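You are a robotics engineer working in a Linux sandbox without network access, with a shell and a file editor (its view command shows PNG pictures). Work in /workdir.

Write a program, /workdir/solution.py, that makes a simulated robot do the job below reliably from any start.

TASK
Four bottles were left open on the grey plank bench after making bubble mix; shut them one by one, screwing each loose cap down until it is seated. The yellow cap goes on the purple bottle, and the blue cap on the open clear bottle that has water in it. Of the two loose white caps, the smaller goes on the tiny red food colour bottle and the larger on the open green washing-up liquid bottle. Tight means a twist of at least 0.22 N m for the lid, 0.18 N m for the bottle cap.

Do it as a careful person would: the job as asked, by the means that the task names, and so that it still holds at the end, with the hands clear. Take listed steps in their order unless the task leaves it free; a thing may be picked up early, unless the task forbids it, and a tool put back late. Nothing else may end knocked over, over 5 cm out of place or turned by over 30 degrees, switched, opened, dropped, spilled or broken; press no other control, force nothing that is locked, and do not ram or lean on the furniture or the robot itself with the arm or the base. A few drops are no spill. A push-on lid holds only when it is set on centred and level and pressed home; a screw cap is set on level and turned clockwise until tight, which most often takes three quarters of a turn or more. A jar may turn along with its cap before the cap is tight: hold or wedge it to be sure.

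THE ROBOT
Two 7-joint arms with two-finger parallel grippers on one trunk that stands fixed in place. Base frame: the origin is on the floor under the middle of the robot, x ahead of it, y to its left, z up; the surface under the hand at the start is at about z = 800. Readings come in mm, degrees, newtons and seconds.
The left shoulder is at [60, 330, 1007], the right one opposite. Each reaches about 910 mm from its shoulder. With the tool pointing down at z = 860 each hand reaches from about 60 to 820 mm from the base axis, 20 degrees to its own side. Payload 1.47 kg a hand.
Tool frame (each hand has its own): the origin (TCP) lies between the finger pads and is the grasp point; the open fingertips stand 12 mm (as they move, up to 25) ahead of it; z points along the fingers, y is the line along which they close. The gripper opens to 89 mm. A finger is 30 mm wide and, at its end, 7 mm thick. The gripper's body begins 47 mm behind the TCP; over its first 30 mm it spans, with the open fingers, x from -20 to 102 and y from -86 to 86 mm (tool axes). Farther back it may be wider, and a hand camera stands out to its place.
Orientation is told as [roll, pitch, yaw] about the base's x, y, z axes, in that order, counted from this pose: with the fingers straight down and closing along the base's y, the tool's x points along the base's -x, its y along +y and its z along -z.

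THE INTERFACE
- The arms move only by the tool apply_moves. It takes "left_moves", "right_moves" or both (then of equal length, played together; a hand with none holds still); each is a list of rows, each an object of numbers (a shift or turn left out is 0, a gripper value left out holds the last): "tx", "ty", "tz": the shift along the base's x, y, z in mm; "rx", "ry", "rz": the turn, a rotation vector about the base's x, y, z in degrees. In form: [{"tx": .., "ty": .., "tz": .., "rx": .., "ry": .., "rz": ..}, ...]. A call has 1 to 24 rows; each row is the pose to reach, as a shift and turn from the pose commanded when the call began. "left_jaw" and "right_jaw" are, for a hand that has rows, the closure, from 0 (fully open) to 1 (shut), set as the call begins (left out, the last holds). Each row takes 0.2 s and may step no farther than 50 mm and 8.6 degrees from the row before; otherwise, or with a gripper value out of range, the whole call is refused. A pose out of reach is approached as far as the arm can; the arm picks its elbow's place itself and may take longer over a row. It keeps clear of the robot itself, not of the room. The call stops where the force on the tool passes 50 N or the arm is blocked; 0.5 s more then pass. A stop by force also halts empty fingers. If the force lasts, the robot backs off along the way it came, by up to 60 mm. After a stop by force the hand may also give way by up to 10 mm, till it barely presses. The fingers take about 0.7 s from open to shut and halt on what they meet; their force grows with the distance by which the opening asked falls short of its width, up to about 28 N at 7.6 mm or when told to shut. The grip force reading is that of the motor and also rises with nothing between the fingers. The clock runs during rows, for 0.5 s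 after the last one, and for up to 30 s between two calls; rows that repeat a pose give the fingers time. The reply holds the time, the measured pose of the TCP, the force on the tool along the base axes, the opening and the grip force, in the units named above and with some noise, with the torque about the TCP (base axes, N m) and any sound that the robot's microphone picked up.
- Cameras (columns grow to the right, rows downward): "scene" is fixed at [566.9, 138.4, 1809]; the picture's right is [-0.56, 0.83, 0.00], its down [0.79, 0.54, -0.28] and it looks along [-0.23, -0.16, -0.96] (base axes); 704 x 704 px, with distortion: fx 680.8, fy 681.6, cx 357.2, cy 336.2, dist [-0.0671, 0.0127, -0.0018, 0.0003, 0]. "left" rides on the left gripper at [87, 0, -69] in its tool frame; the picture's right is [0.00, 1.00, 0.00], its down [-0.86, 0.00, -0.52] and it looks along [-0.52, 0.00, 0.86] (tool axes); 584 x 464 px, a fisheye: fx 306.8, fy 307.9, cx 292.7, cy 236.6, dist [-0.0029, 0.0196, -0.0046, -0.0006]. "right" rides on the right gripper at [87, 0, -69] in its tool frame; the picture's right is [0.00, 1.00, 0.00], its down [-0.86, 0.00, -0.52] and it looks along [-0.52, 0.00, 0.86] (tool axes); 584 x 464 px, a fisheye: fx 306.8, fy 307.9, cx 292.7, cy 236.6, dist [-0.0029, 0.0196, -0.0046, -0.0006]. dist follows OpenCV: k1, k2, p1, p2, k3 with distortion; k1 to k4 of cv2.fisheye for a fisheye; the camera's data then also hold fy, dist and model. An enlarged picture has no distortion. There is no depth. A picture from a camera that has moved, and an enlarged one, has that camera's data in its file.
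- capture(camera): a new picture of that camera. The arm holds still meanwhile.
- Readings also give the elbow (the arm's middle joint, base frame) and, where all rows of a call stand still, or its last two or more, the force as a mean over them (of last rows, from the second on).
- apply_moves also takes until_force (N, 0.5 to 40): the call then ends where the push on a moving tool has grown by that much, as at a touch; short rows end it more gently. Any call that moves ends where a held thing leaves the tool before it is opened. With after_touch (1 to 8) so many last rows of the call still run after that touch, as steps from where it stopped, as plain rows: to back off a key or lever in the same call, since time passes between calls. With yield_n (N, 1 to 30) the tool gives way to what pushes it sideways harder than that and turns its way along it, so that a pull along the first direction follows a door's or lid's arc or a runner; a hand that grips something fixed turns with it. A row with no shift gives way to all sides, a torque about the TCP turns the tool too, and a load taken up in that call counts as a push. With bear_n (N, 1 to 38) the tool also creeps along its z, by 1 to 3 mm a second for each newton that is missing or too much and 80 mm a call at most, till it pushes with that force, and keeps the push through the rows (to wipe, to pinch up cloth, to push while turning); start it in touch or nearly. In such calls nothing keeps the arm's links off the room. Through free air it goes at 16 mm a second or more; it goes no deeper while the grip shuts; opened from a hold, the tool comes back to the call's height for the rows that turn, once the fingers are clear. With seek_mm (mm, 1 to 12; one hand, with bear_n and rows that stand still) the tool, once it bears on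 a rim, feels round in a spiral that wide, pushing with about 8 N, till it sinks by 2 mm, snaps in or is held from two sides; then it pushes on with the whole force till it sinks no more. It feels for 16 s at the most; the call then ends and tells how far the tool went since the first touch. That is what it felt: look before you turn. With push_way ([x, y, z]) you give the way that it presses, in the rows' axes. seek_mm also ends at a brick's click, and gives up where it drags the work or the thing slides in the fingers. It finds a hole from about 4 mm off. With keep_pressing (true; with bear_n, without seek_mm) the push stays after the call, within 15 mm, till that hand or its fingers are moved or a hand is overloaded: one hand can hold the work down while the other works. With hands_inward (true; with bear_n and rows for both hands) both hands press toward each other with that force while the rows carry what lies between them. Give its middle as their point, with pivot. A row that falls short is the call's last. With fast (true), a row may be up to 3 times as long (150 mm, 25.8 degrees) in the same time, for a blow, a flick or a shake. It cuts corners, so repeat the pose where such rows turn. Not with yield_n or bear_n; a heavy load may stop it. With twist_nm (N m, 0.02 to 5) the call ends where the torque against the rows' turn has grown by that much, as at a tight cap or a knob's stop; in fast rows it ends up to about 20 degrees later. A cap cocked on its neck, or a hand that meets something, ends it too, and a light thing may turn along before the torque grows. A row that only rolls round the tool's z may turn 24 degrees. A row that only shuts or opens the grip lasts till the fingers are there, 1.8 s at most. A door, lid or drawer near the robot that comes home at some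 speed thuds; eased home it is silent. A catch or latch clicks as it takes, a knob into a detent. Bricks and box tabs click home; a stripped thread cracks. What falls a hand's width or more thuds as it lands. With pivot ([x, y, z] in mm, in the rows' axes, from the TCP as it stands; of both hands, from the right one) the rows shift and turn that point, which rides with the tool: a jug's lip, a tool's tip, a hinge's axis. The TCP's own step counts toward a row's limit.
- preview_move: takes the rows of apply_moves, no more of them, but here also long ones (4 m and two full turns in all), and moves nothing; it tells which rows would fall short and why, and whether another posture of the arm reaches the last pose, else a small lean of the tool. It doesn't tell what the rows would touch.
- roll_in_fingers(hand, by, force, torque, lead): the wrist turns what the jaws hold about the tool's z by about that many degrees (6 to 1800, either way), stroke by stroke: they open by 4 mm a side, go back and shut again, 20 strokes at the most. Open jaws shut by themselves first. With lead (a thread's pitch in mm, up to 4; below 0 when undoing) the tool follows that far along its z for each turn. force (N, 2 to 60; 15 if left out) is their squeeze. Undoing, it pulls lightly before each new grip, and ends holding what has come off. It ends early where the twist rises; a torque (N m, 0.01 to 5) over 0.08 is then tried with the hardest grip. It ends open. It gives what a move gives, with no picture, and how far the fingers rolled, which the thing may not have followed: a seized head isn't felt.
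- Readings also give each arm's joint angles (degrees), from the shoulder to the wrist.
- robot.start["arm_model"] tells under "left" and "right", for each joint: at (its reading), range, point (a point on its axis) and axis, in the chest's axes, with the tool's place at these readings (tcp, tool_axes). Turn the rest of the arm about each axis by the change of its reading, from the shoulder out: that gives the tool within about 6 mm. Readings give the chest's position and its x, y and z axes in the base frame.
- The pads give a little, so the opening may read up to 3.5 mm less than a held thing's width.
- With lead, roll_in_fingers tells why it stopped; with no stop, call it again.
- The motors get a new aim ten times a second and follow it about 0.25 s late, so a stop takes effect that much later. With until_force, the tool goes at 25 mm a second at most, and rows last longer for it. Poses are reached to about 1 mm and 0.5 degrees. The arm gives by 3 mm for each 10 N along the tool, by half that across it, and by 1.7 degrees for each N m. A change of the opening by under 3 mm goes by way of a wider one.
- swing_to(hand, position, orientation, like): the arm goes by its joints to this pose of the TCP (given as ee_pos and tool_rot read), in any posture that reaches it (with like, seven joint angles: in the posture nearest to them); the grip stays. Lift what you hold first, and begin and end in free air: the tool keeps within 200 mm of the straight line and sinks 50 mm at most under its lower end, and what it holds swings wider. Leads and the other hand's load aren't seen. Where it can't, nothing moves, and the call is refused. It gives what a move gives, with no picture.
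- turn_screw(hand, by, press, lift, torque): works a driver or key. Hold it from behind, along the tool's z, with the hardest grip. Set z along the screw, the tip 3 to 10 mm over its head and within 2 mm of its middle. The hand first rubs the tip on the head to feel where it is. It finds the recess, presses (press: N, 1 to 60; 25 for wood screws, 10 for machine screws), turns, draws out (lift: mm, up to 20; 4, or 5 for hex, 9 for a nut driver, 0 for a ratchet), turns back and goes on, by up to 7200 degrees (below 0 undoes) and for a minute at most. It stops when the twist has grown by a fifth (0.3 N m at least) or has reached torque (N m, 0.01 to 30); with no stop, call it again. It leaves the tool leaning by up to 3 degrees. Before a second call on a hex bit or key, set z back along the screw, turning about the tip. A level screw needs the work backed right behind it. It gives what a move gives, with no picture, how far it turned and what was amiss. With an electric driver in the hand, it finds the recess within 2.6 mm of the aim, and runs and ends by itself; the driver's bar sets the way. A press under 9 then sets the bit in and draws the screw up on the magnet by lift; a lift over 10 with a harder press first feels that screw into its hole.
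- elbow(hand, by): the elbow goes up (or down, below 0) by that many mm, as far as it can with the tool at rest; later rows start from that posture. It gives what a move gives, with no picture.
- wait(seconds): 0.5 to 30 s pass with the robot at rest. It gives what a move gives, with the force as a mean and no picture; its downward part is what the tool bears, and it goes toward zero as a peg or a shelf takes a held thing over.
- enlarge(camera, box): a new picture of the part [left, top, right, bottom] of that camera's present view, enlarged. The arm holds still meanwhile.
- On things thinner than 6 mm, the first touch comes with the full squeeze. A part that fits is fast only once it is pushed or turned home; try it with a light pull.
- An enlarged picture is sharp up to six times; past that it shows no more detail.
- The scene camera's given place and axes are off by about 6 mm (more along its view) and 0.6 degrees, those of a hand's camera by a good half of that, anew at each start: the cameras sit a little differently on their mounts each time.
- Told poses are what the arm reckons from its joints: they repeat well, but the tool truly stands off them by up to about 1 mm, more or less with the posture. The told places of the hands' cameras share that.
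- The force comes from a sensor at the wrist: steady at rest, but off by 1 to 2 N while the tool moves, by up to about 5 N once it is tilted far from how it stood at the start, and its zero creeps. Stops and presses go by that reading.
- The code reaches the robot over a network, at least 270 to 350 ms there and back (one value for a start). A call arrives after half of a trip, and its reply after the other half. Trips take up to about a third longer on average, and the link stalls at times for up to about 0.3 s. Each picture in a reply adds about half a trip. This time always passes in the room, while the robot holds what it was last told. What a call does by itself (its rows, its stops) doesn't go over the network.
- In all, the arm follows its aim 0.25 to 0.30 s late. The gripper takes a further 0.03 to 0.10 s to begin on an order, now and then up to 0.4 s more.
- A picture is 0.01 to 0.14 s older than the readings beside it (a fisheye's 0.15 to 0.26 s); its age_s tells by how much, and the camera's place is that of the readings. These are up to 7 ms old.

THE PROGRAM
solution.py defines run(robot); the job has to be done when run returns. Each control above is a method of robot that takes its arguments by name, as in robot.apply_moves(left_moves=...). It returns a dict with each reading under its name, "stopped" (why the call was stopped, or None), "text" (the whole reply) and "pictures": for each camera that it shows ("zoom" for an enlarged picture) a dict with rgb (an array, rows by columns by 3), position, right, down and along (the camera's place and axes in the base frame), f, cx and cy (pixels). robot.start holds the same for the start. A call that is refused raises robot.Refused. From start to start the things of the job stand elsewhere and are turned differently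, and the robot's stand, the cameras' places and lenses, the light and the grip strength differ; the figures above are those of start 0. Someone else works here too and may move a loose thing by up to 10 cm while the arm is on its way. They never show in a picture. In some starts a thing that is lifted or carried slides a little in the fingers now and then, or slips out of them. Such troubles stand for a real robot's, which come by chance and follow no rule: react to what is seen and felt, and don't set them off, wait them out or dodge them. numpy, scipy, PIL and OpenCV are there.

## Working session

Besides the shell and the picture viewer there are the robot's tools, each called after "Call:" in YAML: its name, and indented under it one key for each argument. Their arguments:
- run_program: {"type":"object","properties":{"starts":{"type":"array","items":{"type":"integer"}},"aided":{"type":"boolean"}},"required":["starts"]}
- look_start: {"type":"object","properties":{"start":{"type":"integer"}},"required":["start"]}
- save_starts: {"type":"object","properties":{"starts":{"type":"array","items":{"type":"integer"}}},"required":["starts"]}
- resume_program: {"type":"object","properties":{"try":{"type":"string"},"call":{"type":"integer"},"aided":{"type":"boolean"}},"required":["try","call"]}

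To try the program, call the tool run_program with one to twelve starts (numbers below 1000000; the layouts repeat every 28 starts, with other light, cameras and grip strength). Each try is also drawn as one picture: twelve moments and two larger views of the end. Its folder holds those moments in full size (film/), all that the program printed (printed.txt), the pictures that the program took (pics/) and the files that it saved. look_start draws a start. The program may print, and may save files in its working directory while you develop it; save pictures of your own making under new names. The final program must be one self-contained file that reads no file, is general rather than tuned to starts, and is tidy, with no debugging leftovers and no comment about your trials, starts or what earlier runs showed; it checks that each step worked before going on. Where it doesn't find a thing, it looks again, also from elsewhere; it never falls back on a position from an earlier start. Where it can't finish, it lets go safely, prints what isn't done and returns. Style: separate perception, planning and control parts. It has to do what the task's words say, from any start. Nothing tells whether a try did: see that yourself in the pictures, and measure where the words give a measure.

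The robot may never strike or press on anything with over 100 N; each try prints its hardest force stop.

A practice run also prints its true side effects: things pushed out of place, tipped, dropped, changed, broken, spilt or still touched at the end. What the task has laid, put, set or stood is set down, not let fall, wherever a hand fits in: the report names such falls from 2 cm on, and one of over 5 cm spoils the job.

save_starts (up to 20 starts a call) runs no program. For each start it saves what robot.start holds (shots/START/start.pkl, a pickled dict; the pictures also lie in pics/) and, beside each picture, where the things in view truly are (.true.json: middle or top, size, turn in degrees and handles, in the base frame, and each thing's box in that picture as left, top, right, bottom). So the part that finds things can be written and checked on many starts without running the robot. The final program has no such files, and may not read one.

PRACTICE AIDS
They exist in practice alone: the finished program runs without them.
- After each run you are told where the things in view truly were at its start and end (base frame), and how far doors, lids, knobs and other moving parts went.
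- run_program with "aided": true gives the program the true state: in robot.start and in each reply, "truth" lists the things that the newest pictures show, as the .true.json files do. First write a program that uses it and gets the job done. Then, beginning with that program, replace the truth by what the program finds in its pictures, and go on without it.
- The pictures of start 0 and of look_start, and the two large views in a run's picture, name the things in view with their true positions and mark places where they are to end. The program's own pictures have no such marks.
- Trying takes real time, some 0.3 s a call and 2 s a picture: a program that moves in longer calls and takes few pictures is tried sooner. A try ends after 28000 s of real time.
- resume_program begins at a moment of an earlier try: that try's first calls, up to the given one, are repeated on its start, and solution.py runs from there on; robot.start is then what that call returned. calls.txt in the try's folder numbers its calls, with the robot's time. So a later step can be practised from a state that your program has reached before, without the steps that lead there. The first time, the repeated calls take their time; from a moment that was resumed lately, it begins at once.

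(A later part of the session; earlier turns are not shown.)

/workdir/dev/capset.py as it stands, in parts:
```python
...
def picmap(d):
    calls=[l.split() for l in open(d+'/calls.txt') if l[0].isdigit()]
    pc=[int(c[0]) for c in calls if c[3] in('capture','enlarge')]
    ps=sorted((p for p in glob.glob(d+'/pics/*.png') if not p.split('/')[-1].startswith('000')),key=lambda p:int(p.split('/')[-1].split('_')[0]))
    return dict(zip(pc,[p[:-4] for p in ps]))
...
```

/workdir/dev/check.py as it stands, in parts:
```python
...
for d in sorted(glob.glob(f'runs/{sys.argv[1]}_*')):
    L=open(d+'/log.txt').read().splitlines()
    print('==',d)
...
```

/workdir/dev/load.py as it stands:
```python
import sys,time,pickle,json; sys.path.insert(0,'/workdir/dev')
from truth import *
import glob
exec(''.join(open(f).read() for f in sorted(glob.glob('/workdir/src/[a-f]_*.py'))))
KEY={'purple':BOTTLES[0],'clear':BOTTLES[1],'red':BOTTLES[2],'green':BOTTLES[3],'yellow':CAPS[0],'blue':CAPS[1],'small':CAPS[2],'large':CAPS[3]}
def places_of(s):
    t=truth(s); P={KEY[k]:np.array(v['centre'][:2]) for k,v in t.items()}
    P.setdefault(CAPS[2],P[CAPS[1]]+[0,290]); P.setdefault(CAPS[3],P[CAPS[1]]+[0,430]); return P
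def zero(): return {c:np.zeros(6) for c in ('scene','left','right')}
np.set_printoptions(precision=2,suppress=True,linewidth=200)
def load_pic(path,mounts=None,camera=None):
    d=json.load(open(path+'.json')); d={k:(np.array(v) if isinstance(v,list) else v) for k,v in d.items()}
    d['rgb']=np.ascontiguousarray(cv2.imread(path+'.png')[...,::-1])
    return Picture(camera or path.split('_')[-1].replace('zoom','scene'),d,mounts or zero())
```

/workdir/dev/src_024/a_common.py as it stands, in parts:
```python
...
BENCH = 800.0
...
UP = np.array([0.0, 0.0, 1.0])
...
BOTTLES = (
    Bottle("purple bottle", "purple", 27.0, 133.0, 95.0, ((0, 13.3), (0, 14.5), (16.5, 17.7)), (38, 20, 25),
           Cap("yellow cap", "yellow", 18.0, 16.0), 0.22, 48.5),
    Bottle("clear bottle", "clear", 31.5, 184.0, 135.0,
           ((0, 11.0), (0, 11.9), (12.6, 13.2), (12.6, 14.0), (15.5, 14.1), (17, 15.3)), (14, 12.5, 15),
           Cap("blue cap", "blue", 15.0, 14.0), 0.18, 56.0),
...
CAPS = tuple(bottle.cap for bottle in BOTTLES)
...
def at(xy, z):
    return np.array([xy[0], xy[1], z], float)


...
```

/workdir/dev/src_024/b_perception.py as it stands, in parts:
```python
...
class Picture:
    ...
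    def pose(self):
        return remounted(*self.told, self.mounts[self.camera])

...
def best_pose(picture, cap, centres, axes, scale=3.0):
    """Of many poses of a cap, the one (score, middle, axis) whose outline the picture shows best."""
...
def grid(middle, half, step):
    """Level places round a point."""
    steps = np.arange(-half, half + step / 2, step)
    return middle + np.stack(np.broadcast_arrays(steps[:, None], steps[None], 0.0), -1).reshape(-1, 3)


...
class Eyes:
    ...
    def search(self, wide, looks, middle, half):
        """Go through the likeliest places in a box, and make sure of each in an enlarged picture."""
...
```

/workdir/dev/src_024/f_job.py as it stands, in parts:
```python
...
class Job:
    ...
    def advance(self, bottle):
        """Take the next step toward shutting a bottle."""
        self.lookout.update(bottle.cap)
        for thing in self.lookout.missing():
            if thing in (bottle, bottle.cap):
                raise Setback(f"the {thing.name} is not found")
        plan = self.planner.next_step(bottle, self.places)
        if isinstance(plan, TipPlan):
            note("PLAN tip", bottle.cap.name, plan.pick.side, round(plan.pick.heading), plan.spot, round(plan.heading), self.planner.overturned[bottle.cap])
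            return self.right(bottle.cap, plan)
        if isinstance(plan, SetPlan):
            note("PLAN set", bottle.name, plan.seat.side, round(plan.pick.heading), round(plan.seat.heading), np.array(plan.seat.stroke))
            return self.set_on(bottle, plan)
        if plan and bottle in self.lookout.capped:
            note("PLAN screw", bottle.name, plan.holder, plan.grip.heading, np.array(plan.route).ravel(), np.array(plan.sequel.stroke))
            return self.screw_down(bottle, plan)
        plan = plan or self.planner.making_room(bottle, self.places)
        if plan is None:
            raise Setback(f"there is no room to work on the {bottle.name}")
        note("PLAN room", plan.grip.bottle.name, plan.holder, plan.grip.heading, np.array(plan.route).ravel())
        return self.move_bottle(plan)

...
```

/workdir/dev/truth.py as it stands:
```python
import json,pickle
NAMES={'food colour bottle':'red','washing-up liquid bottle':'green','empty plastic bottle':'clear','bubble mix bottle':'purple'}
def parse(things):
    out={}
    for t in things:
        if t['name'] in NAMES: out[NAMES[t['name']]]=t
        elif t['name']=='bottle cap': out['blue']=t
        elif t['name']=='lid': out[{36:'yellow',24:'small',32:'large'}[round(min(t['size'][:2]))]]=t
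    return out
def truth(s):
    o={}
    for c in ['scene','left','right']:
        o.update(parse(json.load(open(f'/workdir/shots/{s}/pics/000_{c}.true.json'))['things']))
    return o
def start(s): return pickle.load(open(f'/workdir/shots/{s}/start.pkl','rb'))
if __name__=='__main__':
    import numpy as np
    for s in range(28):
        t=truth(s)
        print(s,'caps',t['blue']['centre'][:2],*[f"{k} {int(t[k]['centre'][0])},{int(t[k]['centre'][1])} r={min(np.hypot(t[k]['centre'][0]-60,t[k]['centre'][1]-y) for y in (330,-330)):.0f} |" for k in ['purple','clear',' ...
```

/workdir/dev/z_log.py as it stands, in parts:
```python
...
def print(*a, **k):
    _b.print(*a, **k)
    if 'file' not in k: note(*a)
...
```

View /workdir/dev/o.png

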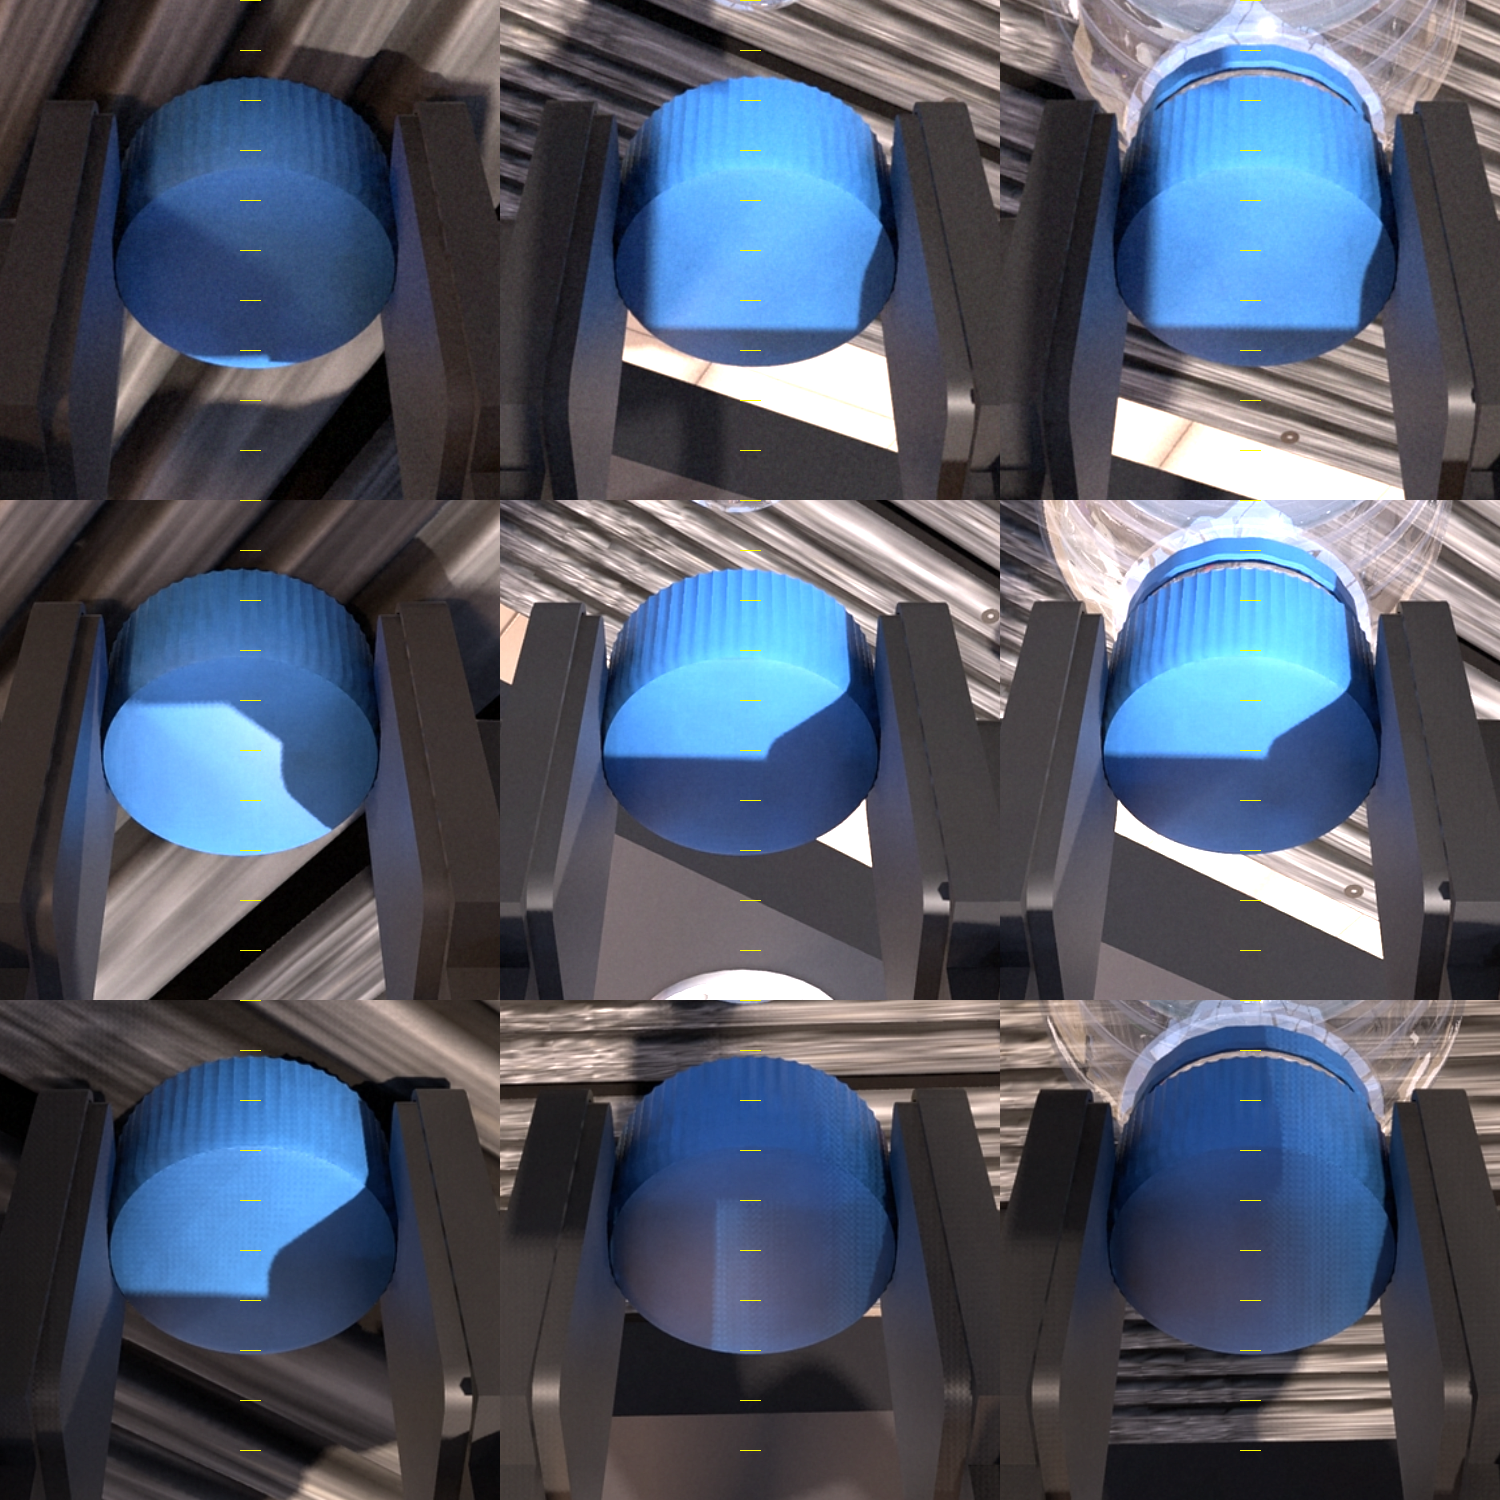

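```bash
cd /workdir && cat > dev/t23.py <<'E'
from load import *
import re
def picmap(d):
    calls=[l.split() for l in open(d+'/calls.txt') if l[0].isdigit()]
    pc=[int(c[0]) for c in calls if c[3] in('capture','enlarge')]
    ps=sorted((p for p in glob.glob(d+'/pics/*.png') if not p.split('/')[-1].startswith('000')),key=lambda p:int(p.split('/')[-1].split('_')[0]))
    return dict(zip(pc,ps))
CAM=np.array([87,0,-69.]); 
CAX=np.column_stack([[0,1,0],[-0.857,0,-0.515],[-0.515,0,0.857]])
cases=[]
for d in sorted(glob.glob('/workdir/runs/025_*')+glob.glob('/workdir/runs/024_start19')+glob.glob('/workdir/runs/024_start26')):
    m=picmap(d); cap=None; grp=None
    for l in open(d+'/log.txt'):
        if 'PLAN set' in l:
            cap=[b.cap for b in BOTTLES if b.name in l][0]; side=re.search(r'bottle (left|right)',l)[1]; grp=[]; cases.append((d,cap,side,grp))
        if ' held ' in l:
            n=int(l[1:].split()[0]); v=re.findall(r'\[([^\]]*)\]',l)
            if float(l.split('held ')[1].split()[0])>0.3: grp.append((m[n][:-4],m[n-1][:-4],np.array(v[1].split(),float),np.array(v[2].split(),float)))
pickle.dump([(d,CAPS.index(c),s,g) for d,c,s,g in cases],open('/workdir/dev/held.pkl','wb'))
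print(len(cases))
E
cd dev && python t23.py && cat > t24.py <<'E'
from load import *
import load
cases=pickle.load(open('held.pkl','rb'))
def make(c):
    def f(view):
        dx, dy = np.gradient(cv2.GaussianBlur(np.log(view + 0.08), (0, 0), 1.0), axis=(0, 1))
        return ((dx + 1j * dy) ** 2).sum(2) / ((dx * dx + dy * dy).sum(2) + c ** 2)
    return f
def make2(c,p):
    def f(view):
        dx, dy = np.gradient(cv2.GaussianBlur(np.log(view + 0.08), (0, 0), 1.0), axis=(0, 1))
        return ((dx + 1j * dy) ** 2).sum(2) / ((dx * dx + dy * dy).sum(2) + c ** 2)**p
    return f
data=[]
for d,ci,side,g in cases:
    if len(g)<2: continue
    L=[]
    for z,w,gr,pos in g:
        Z=load_pic(z,camera=side); W=load_pic(w,camera=side); cp,ca=W.told
        # tool axes from the camera's: tool y = right; z straight down
        y=ca[:,0]; zz=np.array([0,0,-1.]); 
        zz=ca@np.array([0,-0.515,0.857]); x=np.cross(y,zz)
        L.append((Z,pos,np.column_stack([x,y,zz]),gr))
    data.append((d,CAPS[ci],L))
for name,f,sc in [('0.03',make(.03),3),('0.1',make(.1),3),('0.3',make(.3),3),('p.75',make2(.03,.75),3),('p.6',make2(.03,.6),3),('p.75 s5',make2(.02,.75),5),('0.1 s5',make(.1),5)]:
    load.edge_directions=f
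    out={c:[] for c in CAPS}
    for d,cap,L in data:
        Z,pos,ax,gr=L[0]
        s,c,_=load.best_pose(Z,cap,grid(at(pos,BENCH+cap.height/2),4,0.2),UP,sc); g0=(c-pos)@ax
        for Z,pos,ax,gr in L[1:]:
            s,c,_=load.best_pose(Z,cap,pos+ax@g0+np.arange(-14,14,.1)[:,None]*ax[:,2],UP,sc)
            out[cap].append(((c-pos)@ax-g0)[2])
    print(name,[ (round(np.median(np.abs(v)),2),round(np.percentile(np.abs(v),80),2)) for v in out.values()])
    if name in('p.75','p.6'): 
        for v in out.values(): print('   ',np.round(v,1))
E
OMP_NUM_THREADS=1 python t24.py
```

```text
53
0.03 [(np.float64(0.84), np.float64(1.95)), (np.float64(1.5), np.float64(2.31)), (np.float64(1.5), np.float64(2.13)), (np.float64(0.79), np.float64(2.85))]
0.1 [(np.float64(0.85), np.float64(1.91)), (np.float64(1.51), np.float64(2.79)), (np.float64(1.29), np.float64(2.91)), (np.float64(0.79), np.float64(2.89))]
0.3 [(np.float64(0.85), np.float64(2.21)), (np.float64(2.54), np.float64(4.17)), (np.float64(1.59), np.float64(4.43)), (np.float64(0.69), np.float64(2.86))]
p.75 [(np.float64(0.95), np.float64(1.9)), (np.float64(1.4), np.float64(2.69)), (np.float64(1.41), np.float64(3.45)), (np.float64(0.41), np.float64(2.89))]
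    [-1.9 -1.7 -0.   0.5 -2.9  1.2  0.3  0.2 -1.9 -1.8  1.4  1.3 -0.1  0.1  1.9  2.5  0.4  0.7  0.3 -0.1]
    [ 1.3  1.4  1.1  0.3  2.7  2.1 -0.8  3.8 -1.4 -1.2  2.7  3.3  2.1  1.9  2.2  2.9  0.5  0.2  0.3  0.5]
    [ -1.4  13.9  13.5  -1.4  -2.4  -0.4   0.9   1.   -1.6  -0.8  -1.1   0.5  -2.9  -3.2   4.4   4.7   0.6   1.2  -0.5 -12.1  -2.1  -2.    0.1   0.3   0.5]
    [ -1.4   0.4  -0.4   0.1  -0.8   0.1   0.3   0.3   0.4  -3.6  -3.    0.1  -0.2   1.1   7.    0.8  -2.7 -12.  -11.7   0.8   0.2   0.4   0.2]
p.6 [(np.float64(0.85), np.float64(2.13)), (np.float64(1.65), np.float64(2.81)), (np.float64(1.41), np.float64(2.99)), (np.float64(0.71), np.float64(2.75))]
    [-2.  -1.8 -0.   0.5 -2.8  1.1  0.3 -0.4 -1.9 -1.9  2.6  2.3 -0.1  0.2  2.1  2.8  0.4  0.6 -0.  -0.4]
    [ 1.4  1.4  1.1  0.4  2.6  2.1 -0.8  3.8 -1.5 -1.4  2.8  3.3  2.2  1.8  2.3  2.9  0.5  5.5  0.2  0.5]
    [ -1.4  -2.6  13.7  -1.6  -2.3  -0.4   0.9   0.8  -1.6  -0.7  -1.    0.5  -2.9  -3.3   4.4   4.7   0.6   1.2  -0.3 -12.2  -2.2  -2.    0.1   0.1   0.5]
    [ -1.4   0.3  -0.4   0.2  -0.8   0.2   0.7   0.2   0.4  -4.2  -3.1   1.   -0.4   1.1  -2.5   0.8  -2.9 -11.9 -11.3   0.3  -0.3  -0.7   0.2]
p.75 s5 [(np.float64(1.45), np.float64(2.15)), (np.float64(1.4), np.float64(2.33)), (np.float64(1.19), np.float64(2.88)), (np.float64(0.51), np.float64(3.21))]
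0.1 s5 [(np.float64(1.39), np.float64(2.16)), (np.float64(1.4), np.float64(2.59)), (np.float64(1.21), np.float64(2.88)), (np.float64(0.61), np.float64(3.13))]
```

```bash
cd /workdir/dev && cat > t25.py <<'E'
exec(open('t24.py').read().split("for name,f,sc in")[0])
def fit3(Z,cap,c,sc,free=True):
    eye=Z.pose[0]
    c=load.best_pose(Z,cap,grid(c,6,0.5),UP,2.0)[1]
    ray=(c-eye)/np.linalg.norm(c-eye)
    P=grid(c,1.6,0.2)[:,None]+(np.arange(-9,9.1,1.5)[:,None]*ray)[None]
    s,c2,_=load.best_pose(Z,cap,P,UP,sc)
    depth=(c2[2]-c[2])/ray[2]
    return s,c2-depth*ray,depth
for name,f,sc in [('0.03',make(.03),3),('0.1',make(.1),3),('p.75',make2(.03,.75),3)]:
    load.edge_directions=f
    out={c:[] for c in CAPS}
    for d,cap,L in data:
        if d.split('start')[1] in('1','6','16'): continue
        G=[]
        for Z,pos,ax,gr in L:
            s,c,dep=fit3(Z,cap,pos+ax@[0,0,13+cap.height/2],sc)
            G.append([*((c-pos)@ax)[:2],dep,s])
        G=np.array(G); out[cap]+=list(G[1:,:2]-G[0,:2])
        if name=='0.03': print(d[-12:],cap.name[:5],*G)
    print(name,[ (np.median(np.abs(v),0),np.percentile(np.abs(v),85,axis=0)) for v in out.values()])
E
time OMP_NUM_THREADS=1 python t25.py
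```

```text
/024_start19 yello [5.14 1.   4.5  0.92] [4.   0.49 6.   0.77] [3.93 0.56 4.5  0.81]
/024_start19 blue  [4.02 1.64 3.   0.79] [5.14 1.25 4.5  0.66] [4.72 0.76 3.   0.61]
/024_start19 small [2.71 0.71 3.   0.73] [1.49 1.68 4.5  0.72] [1.27 1.68 6.   0.75] [2.25 1.74 6.   0.76] [1.72 1.46 6.   0.73]
/024_start19 large [2.69 1.1  4.5  0.88] [2.38 2.1  4.5  0.76] [2.59 1.64 4.5  0.76]
/024_start19 large [1.88 0.65 1.5  0.8 ] [1.69 2.03 4.5  0.79] [1.2  1.92 3.   0.76]
/024_start26 yello [ 0.16  2.82 -0.    0.87] [0.11 1.69 1.5  0.88] [0.64 2.3  1.5  0.85]
/024_start26 blue  [-0.24  2.81 -0.    0.86] [0.78 2.12 1.5  0.75] [ 0.29  2.18 -0.    0.67]
/024_start26 small [3.15 1.45 7.5  0.82] [3.35 1.72 4.5  0.54] [3.34 1.44 6.   0.57]
/024_start26 small [3.12 1.66 4.5  0.8 ] [3.33 1.47 4.5  0.59] [3.75 1.75 4.5  0.62]
/024_start26 large [2.52 1.59 3.   0.83] [2.64 1.06 6.   0.46]
/024_start26 large [3.39 1.26 6.   0.89] [2.96 1.29 6.   0.72] [3.25 1.32 6.   0.6 ]
/025_start13 yello [3.17 0.6  4.5  0.88] [3.79 0.32 6.   0.88] [3.62 0.8  6.   0.84]
/025_start13 blue  [ 3.33 -0.77  6.    0.71] [1.43 0.71 4.5  0.71] [1.92 0.18 6.   0.71]
/025_start13 small [-0.36  1.73  3.    0.76] [-0.32  1.12  4.5   0.73] [0.09 1.11 6.   0.79]
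/025_start13 large [0.64 1.28 4.5  0.85] [-2.91  0.89 -0.    0.77] [-2.5   1.48 -1.5   0.69]
s/025_start2 yello [ 2.96 -0.61  7.5   0.78] [ 4.07 -0.86  7.5   0.89] [ 4.43 -0.16  7.5   0.84]
s/025_start2 blue  [ 3.2  -0.1   7.5   0.73] [ 4.34 -0.21  7.5   0.74] [5.21 0.29 7.5  0.66]
s/025_start2 small [5.07 4.34 3.   0.76] [5.4  4.3  3.   0.71] [5.22 5.26 6.   0.73]
s/025_start2 large [5.72 4.81 4.5  0.76] [5.64 5.14 3.   0.57] [6.1  4.91 4.5  0.62]
/025_start27 yello [5.64 1.94 6.   0.85] [5.52 1.44 6.   0.82] [6.29 1.98 6.   0.77]
/025_start27 blue  [6.05 1.68 4.5  0.78] [6.22 1.32 7.5  0.7 ] [5.96 1.64 7.5  0.71]
/025_start27 small [-0.33 -0.14 -0.    0.75] [ 0.07  0.29 -0.    0.76] [ 0.58  0.28 -0.    0.76]
/025_start27 large [-0.09  0.18 -0.    0.86] [0.66 0.61 1.5  0.74] [-2.75  0.07 -4.5   0.85]
s/025_start5 yello [ 0.74 -0.91  7.5   0.79] [ 1.33 -0.53  9.    0.83] [1.59 0.18 9.   0.8 ]
s/025_start5 blue  [ 0.75 -0.76  9.    0.71] [ 1.24 -0.69  9.    0.78] [2.38 0.51 9.   0.71]
s/025_start5 small [4.85 1.31 9.   0.36] [ 4.12  2.27 -6.    0.4 ] [-7.15  3.4  -9.    0.5 ]
s/025_start5 large [ 5.93 -2.48  7.5   0.45] [-8.67  0.55 -6.    0.48] [-7.01  2.22  6.    0.44]
s/025_start7 yello [-0.98 -0.72 -1.5   0.89] [-0.52  0.14 -0.    0.9 ] [-0.82  0.1  -0.    0.89]
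s/025_start7 blue  [-0.6  -0.85 -1.5   0.77] [-0.83  0.4  -0.    0.71] [-0.34 -0.47 -0.    0.68]
s/025_start7 small [ 3.15 -0.32  6.    0.77] [ 0.9  -1.32 -9.    0.5 ]
s/025_start7 small [ 3.28 -0.38  4.5   0.81] [ 3.39 -0.81  6.    0.8 ] [ 3.39 -1.64  7.5   0.78]
s/025_start7 large [ 2.56 -0.9   3.    0.82] [ 2.64 -1.33  3.    0.74] [ 2.59 -0.38  4.5   0.68]
0.03 [(array([0.6 , 0.47]), array([1.14, 0.87])), (array([0.86, 0.51]), array([1.65, 1.25])), (array([0.45, 0.62]), array([1.29, 1.01])), (array([0.38, 0.43]), array([3.39, 1.34]))]
0.1 [(array([0.58, 0.38]), array([1.25, 0.62])), (array([1.15, 0.56]), array([1.78, 0.93])), (array([0.55, 0.64]), array([1.74, 1.11])), (array([0.54, 0.43]), array([3.93, 1.74]))]
p.75 [(array([0.5 , 0.28]), array([1.08, 0.59])), (array([0.94, 0.62]), array([1.57, 0.95])), (array([0.59, 0.52]), array([1.55, 1.1 ])), (array([0.56, 0.42]), array([3.53, 1.79]))]
real	0m22.706s
user	0m21.011s
sys	0m1.382s
```

```bash
cd /workdir/dev && head -c 1200 ../runs/025_start13/calls.txt; cat > t26.py <<'E'
from load import *
cases=pickle.load(open('held.pkl','rb'))
for d,ci,side,g in cases[:40:4]:
    print(d[-12:],side)
    for z,w,gr,pos in g:
        Z=load_pic(z,camera=side); W=load_pic(w,camera=side); cp,ca=W.told
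        print('   ',(pos-cp)@ca, Z.told[0]-cp, cp, ca[:,2].tolist(), np.linalg.det(ca))
E
python t26.py; cat ../runs/025_start13/pics/$(ls ../runs/025_start13/pics | grep zoom.json | sed -n 30p)
```

```text
1 3.2 s swing_to
2 6.6 s swing_to
3 7.0 s capture
4 8.2 s enlarge
5 9.9 s enlarge
6 11.1 s enlarge
7 12.4 s enlarge
8 13.4 s enlarge
9 14.3 s enlarge
10 15.3 s enlarge
11 16.2 s enlarge
12 19.4 s apply_moves
13 19.8 s capture
14 22.5 s apply_moves
15 23.0 s capture
16 25.6 s apply_moves
17 26.1 s capture
18 29.5 s apply_moves
19 32.5 s apply_moves
20 32.9 s capture
21 35.4 s apply_moves
22 35.9 s capture
23 38.5 s apply_moves
24 38.9 s capture
25 42.0 s apply_moves
26 42.4 s capture
27 45.2 s apply_moves
28 45.6 s capture
29 46.4 s capture
30 48.0 s apply_moves
31 48.4 s capture
32 49.0 s enlarge
33 51.3 s apply_moves
34 53.4 s apply_moves
35 53.7 s capture
36 54.4 s enlarge
37 56.1 s apply_moves
38 58.4 s apply_moves
39 58.8 s capture
40 59.5 s capture
41 61.9 s apply_moves
42 62.3 s capture
43 62.9 s enlarge
44 64.7 s apply_moves
45 66.5 s apply_moves
46 66.9 s capture
47 67.5 s enlarge
48 68.8 s apply_moves
49 71.0 s apply_moves
50 73.0 s apply_moves
51 73.4 s capture
52 74.1 s capture
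53 75.6 s apply_moves
54 76.0 s capture
55 76.7 s enlarge
56 77.5 s capture
57 78.1 s enlarge
58 79.6 s apply_moves
59 81.3 s apply_moves
60 82.4 s apply_moves
61 83.8 s apply_moves
62 85.7 s appl/024_start19 right
    [ -0.57  38.14 103.27] [0. 0. 0.] [454.2  14.8 897.6] [-0.3918, -0.34, -0.855] 1.000109576568
/024_start19 left
    [  0.25  38.82 104.71] [0. 0. 0.] [371.2  24.8 897.9] [0.1209, 0.5063, -0.8539] 1.000013557973
/024_start19 left
    [  0.01  38.69 104.78] [0.1 0.  0. ] [357.5 179.5 898.9] [0.1906, 0.4784, -0.8573] 1.000165986617
    [ -1.06  38.25 104.48] [0. 0. 0.] [ 719.4  281.3 1114.7] [-0.4993, -0.1164, -0.8586] 1.000050517324
    [ -0.83  37.96 104.51] [0.1 0.  0. ] [ 719.6  282.9 1052.7] [-0.499, -0.1166, -0.8587] 0.9998844288319999
/024_start26 right
    [ -0.93  38.58 103.78] [0. 0. 0.] [ 516.2 -209.9  896.3] [-0.4963, -0.1372, -0.8573] 0.999978940557
/024_start26 left
    [ -0.26  38.74 104.68] [0. 0. 0.] [510.7 -10.9 898.4] [-0.4146, 0.31, -0.8556] 1.000102582716
    [ -0.25  38.89 104.73] [0.  0.1 0. ] [ 702.1  100.3 1024.5] [-0.3642, 0.3702, -0.8547] 1.000067272662
    [ -0.1   39.06 104.46] [ 0.  -0.1  0. ] [702.9 100.1 961.5] [-0.364, 0.3702, -0.8547] 1.000125734337
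s/025_start1 right
    [  0.42  38.35 103.41] [0. 0. 0.] [492.2 -21.7 897. ] [-0.3181, -0.41, -0.8548] 0.999872528438
    [ -0.03  37.75 103.71] [0. 0. 0.] [ 671.8 -226.9 1083.6] [-0.5121, -0.0875, -0.8544] 1.0000239579919998
    [ -0.07  37.84 103.18] [0. 0. 0.] [ 672.3 -227.2 1019.5] [-0.5121, -0.0876, -0.8545] 1.000043219405
/025_start13 right
    [  0.18  37.8  103.14] [0. 0. 0.] [510.  -44.9 898. ] [-0.4329, -0.2817, -0.8564] 1.000104539929
    [  0.07  37.98 103.29] [0.1 0.  0. ] [ 619.8 -253.6 1083.9] [-0.5109, -0.0712, -0.8566] 0.9999120248800001
    [ -0.06  38.03 103.2 ] [0. 0. 0.] [ 619.5 -253.2 1021.6] [-0.5108, -0.0715, -0.8567] 1.000080345388
/025_start16 right
    [ -0.71  39.1  103.9 ] [0. 0. 0.] [ 569.7 -107.2  897.6] [-0.4722, -0.2088, -0.8563] 0.999845885931
    [ -0.47  38.95 103.98] [0. 0. 0.] [ 767.8 -286.6 1084.7] [-0.5143, -0.0381, -0.8568] 0.9998984838799999
    [ -0.38  39.14 104.22] [0. 0. 0.] [ 767.  -284.3 1019.8] [-0.5144, -0.0381, -0.8567] 0.999986616381
s/025_start2 right
    [ -0.78  38.13 103.22] [0.  0.  0.1] [396.3  -5.2 897.2] [-0.0344, -0.5202, -0.8534] 1.000079560948
    [ -0.49  39.11 104.57] [0. 0. 0.] [ 577.3 -220.6 1083.1] [-0.507, -0.1151, -0.8542] 0.9999631168900001
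    [ -0.76  39.1  103.88] [0. 0. 0.] [ 576.6 -220.7 1020.9] [-0.507, -0.1155, -0.8542] 1.000049957382
/025_start27 right
    [ -0.89  38.5  103.47] [0. 0. 0.] [454.1  16.1 898.4] [-0.3816, -0.3424, -0.8586] 1.00008708464
    [ -0.69  38.7  104.07] [0. 0. 0.] [ 671.2 -295.2 1083.6] [-0.5159, -0.0307, -0.8561] 1.000057145994
    [ -0.84  39.07 103.76] [0.1 0.  0. ] [ 670.2 -293.  1021.2] [-0.5162, -0.0309, -0.8559] 0.9999259590209999
{"position": [600.8, 27.9, 1107.3], "right": [0.9997, 0.0233, 0.002], "down": [0.0189, -0.8549, 0.5183], "along": [0.0138, -0.5182, -0.8551], "f": 912.2, "cx": 283.8, "cy": 224.8, "age_s": 0.19}
```

```bash
cd /workdir/dev && sed -e 's/L.append((Z,pos,/pos=cp+ca@[0,38.6,103.9]; L.append((Z,pos,/' t24.py > t27.py && python - <<'E'
s=open('t27.py').read().split("for name,f,sc in")[0]
s+='''
for name,f,sc in [('0.03',make(.03),3),('0.1',make(.1),3),('p.75',make2(.03,.75),3)]:
    load.edge_directions=f
    out={c:[] for c in CAPS}
    for d,cap,L in data:
        if d.split('start')[1] in('1','6','16'): continue
        Z,pos,ax,gr=L[0]
        s,c,_=load.best_pose(Z,cap,grid(at(pos,BENCH+cap.height/2),8,0.2),UP,sc); g0=(c-pos)@ax
        for Z,pos,ax,gr in L[1:]:
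            s,c,_=load.best_pose(Z,cap,pos+ax@g0+np.arange(-14,14,.1)[:,None]*ax[:,2],UP,sc)
            out[cap].append(((c-pos)@ax-g0)[2])
    print(name)
    for v in out.values(): print('   ',np.round(v,1))
'''
open('t27.py','w').write(s)
E
OMP_NUM_THREADS=1 python t27.py; cd ..; cat runs/02[45]*/log.txt | grep ' contact ' | sed -E 's/.*contact \[([^]]*)\].*/\1/' | awk '{print $3}' | sort -n | tr '\n' ' '
```

```text
0.03
    [-0.2 -0.   0.5  0.4 -0.2  0.7  0.6  0.2 -0.2 -0.2 -0.   1.1 -0.  -0. ]
    [-0.5  0.9  0.4  0.1  0.4  1.3 -0.1  1.3  0.2  1.9  1.3  2.2  0.3  0.2]
    [-0.4 -0.   0.1 -0.  -2.2  0.5  1.   1.2  0.5  0.5  0.2  0.1  0.1  0.4 -0.9 -0.7 -0.9  0.6  0.6]
    [-0.2  0.4 -0.2  0.2 -0.7  0.6  0.4 -3.4 -3.6 -0.5  1.  -0.  -3.4 -0.7 -0.3  0.5  0.3]
0.1
    [-0.1  0.3  0.3  0.1  0.7  1.3  0.7  0.2 -0.2 -0.5 -0.   1.5  0.1  0.1]
    [ 0.2  0.9  0.4  0.2  0.3  1.1 -0.5  2.1  1.4  1.9  1.5  2.3 -0.  -0.3]
    [-0.   0.2  0.2  0.1 -0.2  0.3  0.3  0.4  0.3  0.3  0.3 -0.  -0.2  0.2 -0.7 -0.3 -0.9  0.4  0.1]
    [-0.1  0.3 -0.2  0.3 -0.8  0.1 -0.5 -3.4 -3.6 -0.6 -0.9 -0.  -3.5 -0.3 -0.2  0.4  0.2]
p.75
    [-0.1 -0.   0.2  0.1  0.6 -0.2  0.8  2.3 -0.2 -0.3 -0.   1.5 -0.1 -0.1]
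    [ 0.2  0.7  0.3  0.2  0.7  1.3 -0.3  2.1  1.5  1.8  1.6  2.3  0.4  0.1]
    [ 0.1  0.1  0.2  0.2 -2.3 -0.2  0.9  0.7  0.2  0.3  0.1 -0.  -0.2  0.2 -0.5 -0.3 -0.9  0.5  0.5]
    [-0.2  0.3 -0.2  0.6 -0.8  0.6  0.5 -3.4 -3.1 -0.6 -0.9 -0.  -3.5 -0.3 -0.3  0.3  0.2]
-11. -11. -11. -10.9 -10.9 -10.8 -10.5 -10.4 -10.4 -10.3 -10.3 -10.2 -10.2 -10.2 -10.1 -10.1 -10. -10. -10. -9.9 -9.9 -9.8 -9.8 -9.8 -9.7 -9.7 -9.7 -9.7 -9.6 -9.6 -9.6 -9.5 -9.5 -9.4 -9.4 -9.2 -9.2 -9.1 -9.1 -9. -9. -9. -8.8 -8.7 -8.3 -8.1 -8.1 -7.5 -7.4 -1.8 -1.5 -1.4 -1.4 -1.4 -1.4 -1.3 -1.3 -1.3 -1.2 -1.1 -1.1 -1. -1. -0.8 -0.7 -0.7 -0.7 -0.6 -0.5 -0.5 -0.5 -0.5 -0.5 -0.5 -0.5 -0.5 -0.4 -0.4 -0.4 -0.4 -0.4 -0.3 -0.2 -0.2 -0.2 -0.2 -0.1 -0.1 -0.1 -0.1 -0.1 -0. -0. 0. 0.1 0.1 0.3 0.3 0.3 0.4 0.4 0.5 0.5 0.5 0.6 0.6 0.7 1. 1.2 1.2 1.3 1.3 1.3 1.4 1.4 1.4 1.4 1.4 1.5 1.5 1.5 1.7 1.8 2.2 
```

```bash
cd /workdir && for s in 13 7; do awk '/PLAN screw clear/{f=1} f&&/PLAN (set|room|back)/{f=0} f' runs/025_start$s/log.txt | cut -c1-220; done; grep -h holding runs/02[245]*/log.txt | awk '{print $8,$9,$10,$4,$5}' | sed -E 's/.*<(...).* ([0-9.]+ [0-9.]+)$/\1 \2/' | head -0; grep -h holding runs/02[245]*/log.txt | sed -E 's/.*holding ([0-9.]+) ([0-9.]+).*<(...).*/\3 \1 \2/' | sort | awk '{a[$1]=a[$1]" "$2"/"$3} END{for(k in a) print k, a[k]}'
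```

```text
[163 231s] PLAN screw clear bottle left -6.0 [604.2 -60.9] [116.3 -53.7]
[163 231s] Setback: swing_to was refused: it found no way there; nothing moved.
[163 231s] state <pur [ 536. -265.  866.] y126.0 t0> <cle [605. -60. 892.] y68.0 t0> <red [562. 194. 836.] y163.0 t0> <gre [501.  93. 881.] y-87.0 t0> <yel [ 536. -265.  929.] y-13.0 t0> <blu [605. -60. 982.] y-179.0 t0>
[164 231s] PLAN screw clear bottle left 24.0 [604.2 -60.9] [116.3 -53.7]
[169 240s] sight clear bottle (([604.1, -60.4]), 0.91) [604.2 -60.9] <cle [605. -60. 892.] y68.0 t0> <blu [605. -60. 982.] y-179.0 t0>
[173 248s] holding 59.5 11.2 [-1.2 -3.1 2.4] <cle [606. -60. 892.] y68.0 t0>
[178 253s] sight clear bottle (([604.3, -58.6]), 0.63) [604.1 -60.4] <cle [606. -60. 892.] y68.0 t0> <blu [606. -60. 982.] y-179.0 t0>
[180 258s] regrip 30.4 [0.8 0.5 0.3] 0.01
[181 265s] turn 170 0.0 False 18.3 [ 1.3 -2.3 3.1] 0.18 <blu [604. -59. 981.] y11.0 t1> <cle [605. -59. 892.] y68.0 t1>
[184 270s] off [ 0.3 -2.1 2.1] 0.2
[185 272s] off [ 0.4 -2.2 2.1] 0.2
[187 275s] regrip 29.9 [1. 0.4 0.1] 0.01
[188 284s] turn 339 -0.07 True 16.8 [0.6 0.1 0.3] 0.25 <blu [603. -58. 980.] y-154.0 t1> <cle [605. -58. 893.] y69.0 t1>
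[191 290s] regrip 30.4 [0.1 0.2 0. ] 0.01
[192 291s] turn 345 0.13 True 17.2 [0.2 0.3 0. ] 0.0 <blu [604. -58. 979.] y-160.0 t1> <cle [605. -58. 892.] y68.0 t1>
[193 293s] turn 348 0.19 True 17.2 [0.4 0. 0. ] -0.07 <blu [604. -58. 979.] y-163.0 t1> <cle [605. -58. 892.] y68.0 t1>
[194 294s] turn 350 0.21 True 17.2 [ 0.2 0. -0.1] -0.07 <blu [604. -58. 979.] y-165.0 t1> <cle [605. -58. 892.] y68.0 t1>
[195 296s] turn 352 0.22 True 17.1 [2.2 0.3 0. ] -0.09 <blu [605. -58. 979.] y-169.0 t1> <cle [605. -58. 892.] y67.0 t1>
[196 297s] turn 354 0.18 True 17.0 [ 2.  0. -0.1] 0.01 <blu [605. -58. 979.] y-170.0 t1> <cle [605. -58. 892.] y66.0 t0>
[197 298s] turn 356 0.14 True 17.0 [ 1.9 -0.1 -0.1] 0.04 <blu [604. -58. 979.] y-172.0 t1> <cle [604. -59. 892.] y64.0 t0>
[198 300s] turn 359 0.15 True 17.1 [ 1.4 -0.2 0.1] -0.02 <blu [604. -58. 979.] y-175.0 t1> <cle [604. -59. 892.] y62.0 t1>
[199 301s] turn 362 0.18 True 17.4 [ 0.5 -0.6 0.3] -0.01 <blu [604. -58. 979.] y-178.0 t1> <cle [603. -59. 892.] y59.0 t1>
[200 302s] turn 364 0.26 True 17.7 [ 1.2 -0.7 -0.1] -0.04 <blu [605. -58. 979.] y-179.0 t1> <cle [603. -59. 892.] y58.0 t1>
[204 305s] sight clear bottle (([602.1, -58.7]), 0.84) [604.3 -58.6] <cle [602. -60. 892.] y58.0 t1> <blu [603. -59. 979.] y-178.0 t1>
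[158 222s] PLAN screw clear bottle left -18.0 [637.4 -79.5] [113.5 -56.5]
[164 230s] sight clear bottle (([636.9, -80.8]), 0.82) [637.4 -79.5] <cle [638. -80. 892.] y160.0 t0> <blu [638. -80. 982.] y-104.0 t0>
[168 237s] holding 59.5 10.1 [ 0.1 -0.3 0. ] <cle [638. -81. 892.] y159.0 t0>
[173 242s] sight clear bottle (([638.1, -80.1]), 0.69) [636.9 -80.8] <cle [638. -81. 892.] y159.0 t0> <blu [638. -81. 982.] y-104.0 t0>
[175 246s] regrip 30.0 [0.5 0.2 0. ] 0.01
[176 255s] turn 170 0.02 False 17.9 [ 0.9 -0.8 3.3] -0.07 <blu [638. -80. 980.] y88.0 t1> <cle [638. -80. 892.] y159.0 t0>
[179 260s] regrip 30.5 [ 0.4 -0.2 0.2] 0.01
[180 266s] turn 340 -0.04 True 16.2 [ 0.6 -0.9 0.8] -0.01 <blu [636. -79. 979.] y-82.0 t1> <cle [637. -80. 892.] y159.0 t1>
[183 272s] regrip 30.0 [ 0.4 -0.1 0.2] -0.01
[184 273s] turn 346 0.18 True 17.4 [ 0.6 -1.  0.1] -0.17 <blu [638. -80. 979.] y-88.0 t0> <cle [638. -80. 892.] y159.0 t0>
[185 274s] turn 348 0.18 True 17.4 [ 0.5 -0.7 0. ] -0.17 <blu [638. -80. 979.] y-90.0 t1> <cle [638. -80. 892.] y159.0 t0>
[186 276s] turn 350 0.17 True 17.5 [ 1.3 -0.8 0. ] -0.19 <blu [638. -80. 979.] y-91.0 t1> <cle [638. -80. 892.] y159.0 t0>
[187 277s] turn 352 0.17 True 17.8 [ 0.7 -0.2 -0.1] -0.17 <blu [638. -80. 979.] y-93.0 t1> <cle [638. -80. 892.] y158.0 t0>
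[188 278s] turn 354 0.15 True 17.8 [0.9 0.5 0.1] -0.18 <blu [638. -80. 979.] y-94.0 t1> <cle [637. -80. 892.] y157.0 t0>
[189 280s] turn 357 0.15 True 18.2 [0.8 0.7 0. ] -0.19 <blu [638. -80. 979.] y-96.0 t1> <cle [637. -80. 892.] y155.0 t1>
[190 281s] turn 360 0.05 True 18.3 [0.2 0.5 2.1] -0.08 <blu [638. -80. 979.] y-98.0 t1> <cle [637. -80. 892.] y153.0 t1>
[191 283s] turn 365 0.28 True 18.1 [0.2 0.1 2.7] -0.29 <blu [638. -79. 979.] y-102.0 t1> <cle [636. -79. 892.] y151.0 t1>
[195 286s] sight clear bottle (([636.6, -78. ]), 0.77) [638.1 -80.1] <cle [636. -79. 892.] y152.0 t1> <blu [637. -79. 979.] y-101.0 t1>
gre  53.5/9.0 53.5/9.5 53.9/11.1 53.9/11.5 53.9/8.0 54.0/13.4 54.0/9.2 54.1/9.7 54.3/17.1 54.8/11.0 54.8/11.1 54.8/11.5 54.8/16.9 54.9/11.5 54.9/12.2 54.9/12.7 54.9/14.0 54.9/14.5 54.9/16.5 55.1/11.6 55.1/11.6 55.1/14.2 55.1/14.2 55.1/14.4 55.1/15.0 55.1/16.8 55.1/20.7 55.2/13.4 55.2/13.7 55.2/13.9 55.2/14.0 55.2/14.7 55.3/14.2 55.4/13.3 55.5/16.5 55.5/16.5 55.5/16.6 55.5/16.7 55.6/13.3 55.6/16.1 55.6/16.4 55.6/17.0 55.7/13.8 55.7/21.5 55.7/21.7
cle  58.5/12.5 58.8/10.0 58.8/11.9 58.8/12.7 58.9/11.3 59.0/7.9 59.1/10.4 59.1/9.2 59.2/12.5 59.3/12.1 59.3/12.9 59.5/10.1 59.5/10.2 59.5/10.5 59.5/10.9 59.5/10.9 59.5/10.9 59.5/11.0 59.5/11.1 59.5/11.2 59.5/11.2 59.6/10.4 59.6/10.5 59.6/11.3 60.0/11.0 60.0/8.8 60.0/9.0 60.0/9.2
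red  28.8/27.7 28.8/27.9 28.8/28.2 28.9/23.7 28.9/24.1 29.1/24.1 29.1/27.6 29.1/27.9 29.1/28.4 29.3/26.5 29.5/23.5 29.5/27.7 29.5/27.8 29.5/27.8 29.5/27.9 29.6/22.7 29.6/22.8 29.6/23.8 29.6/27.4 29.6/27.7 29.6/28.0 29.7/27.1 29.7/27.8 29.7/27.8 29.7/27.9 29.7/28.0 29.7/28.0 30.1/28.2
pur  51.8/11.0 51.8/9.2 52.1/11.2 52.4/11.3 52.4/11.6 52.5/11.8 52.5/9.2 52.7/11.2 52.7/13.6 52.8/11.6 52.8/13.9 52.8/14.1 52.8/14.1 52.8/15.8 53.1/13.9 53.1/17.0 53.2/13.4 53.2/16.7 53.3/13.9 53.5/14.1 53.8/13.9
```

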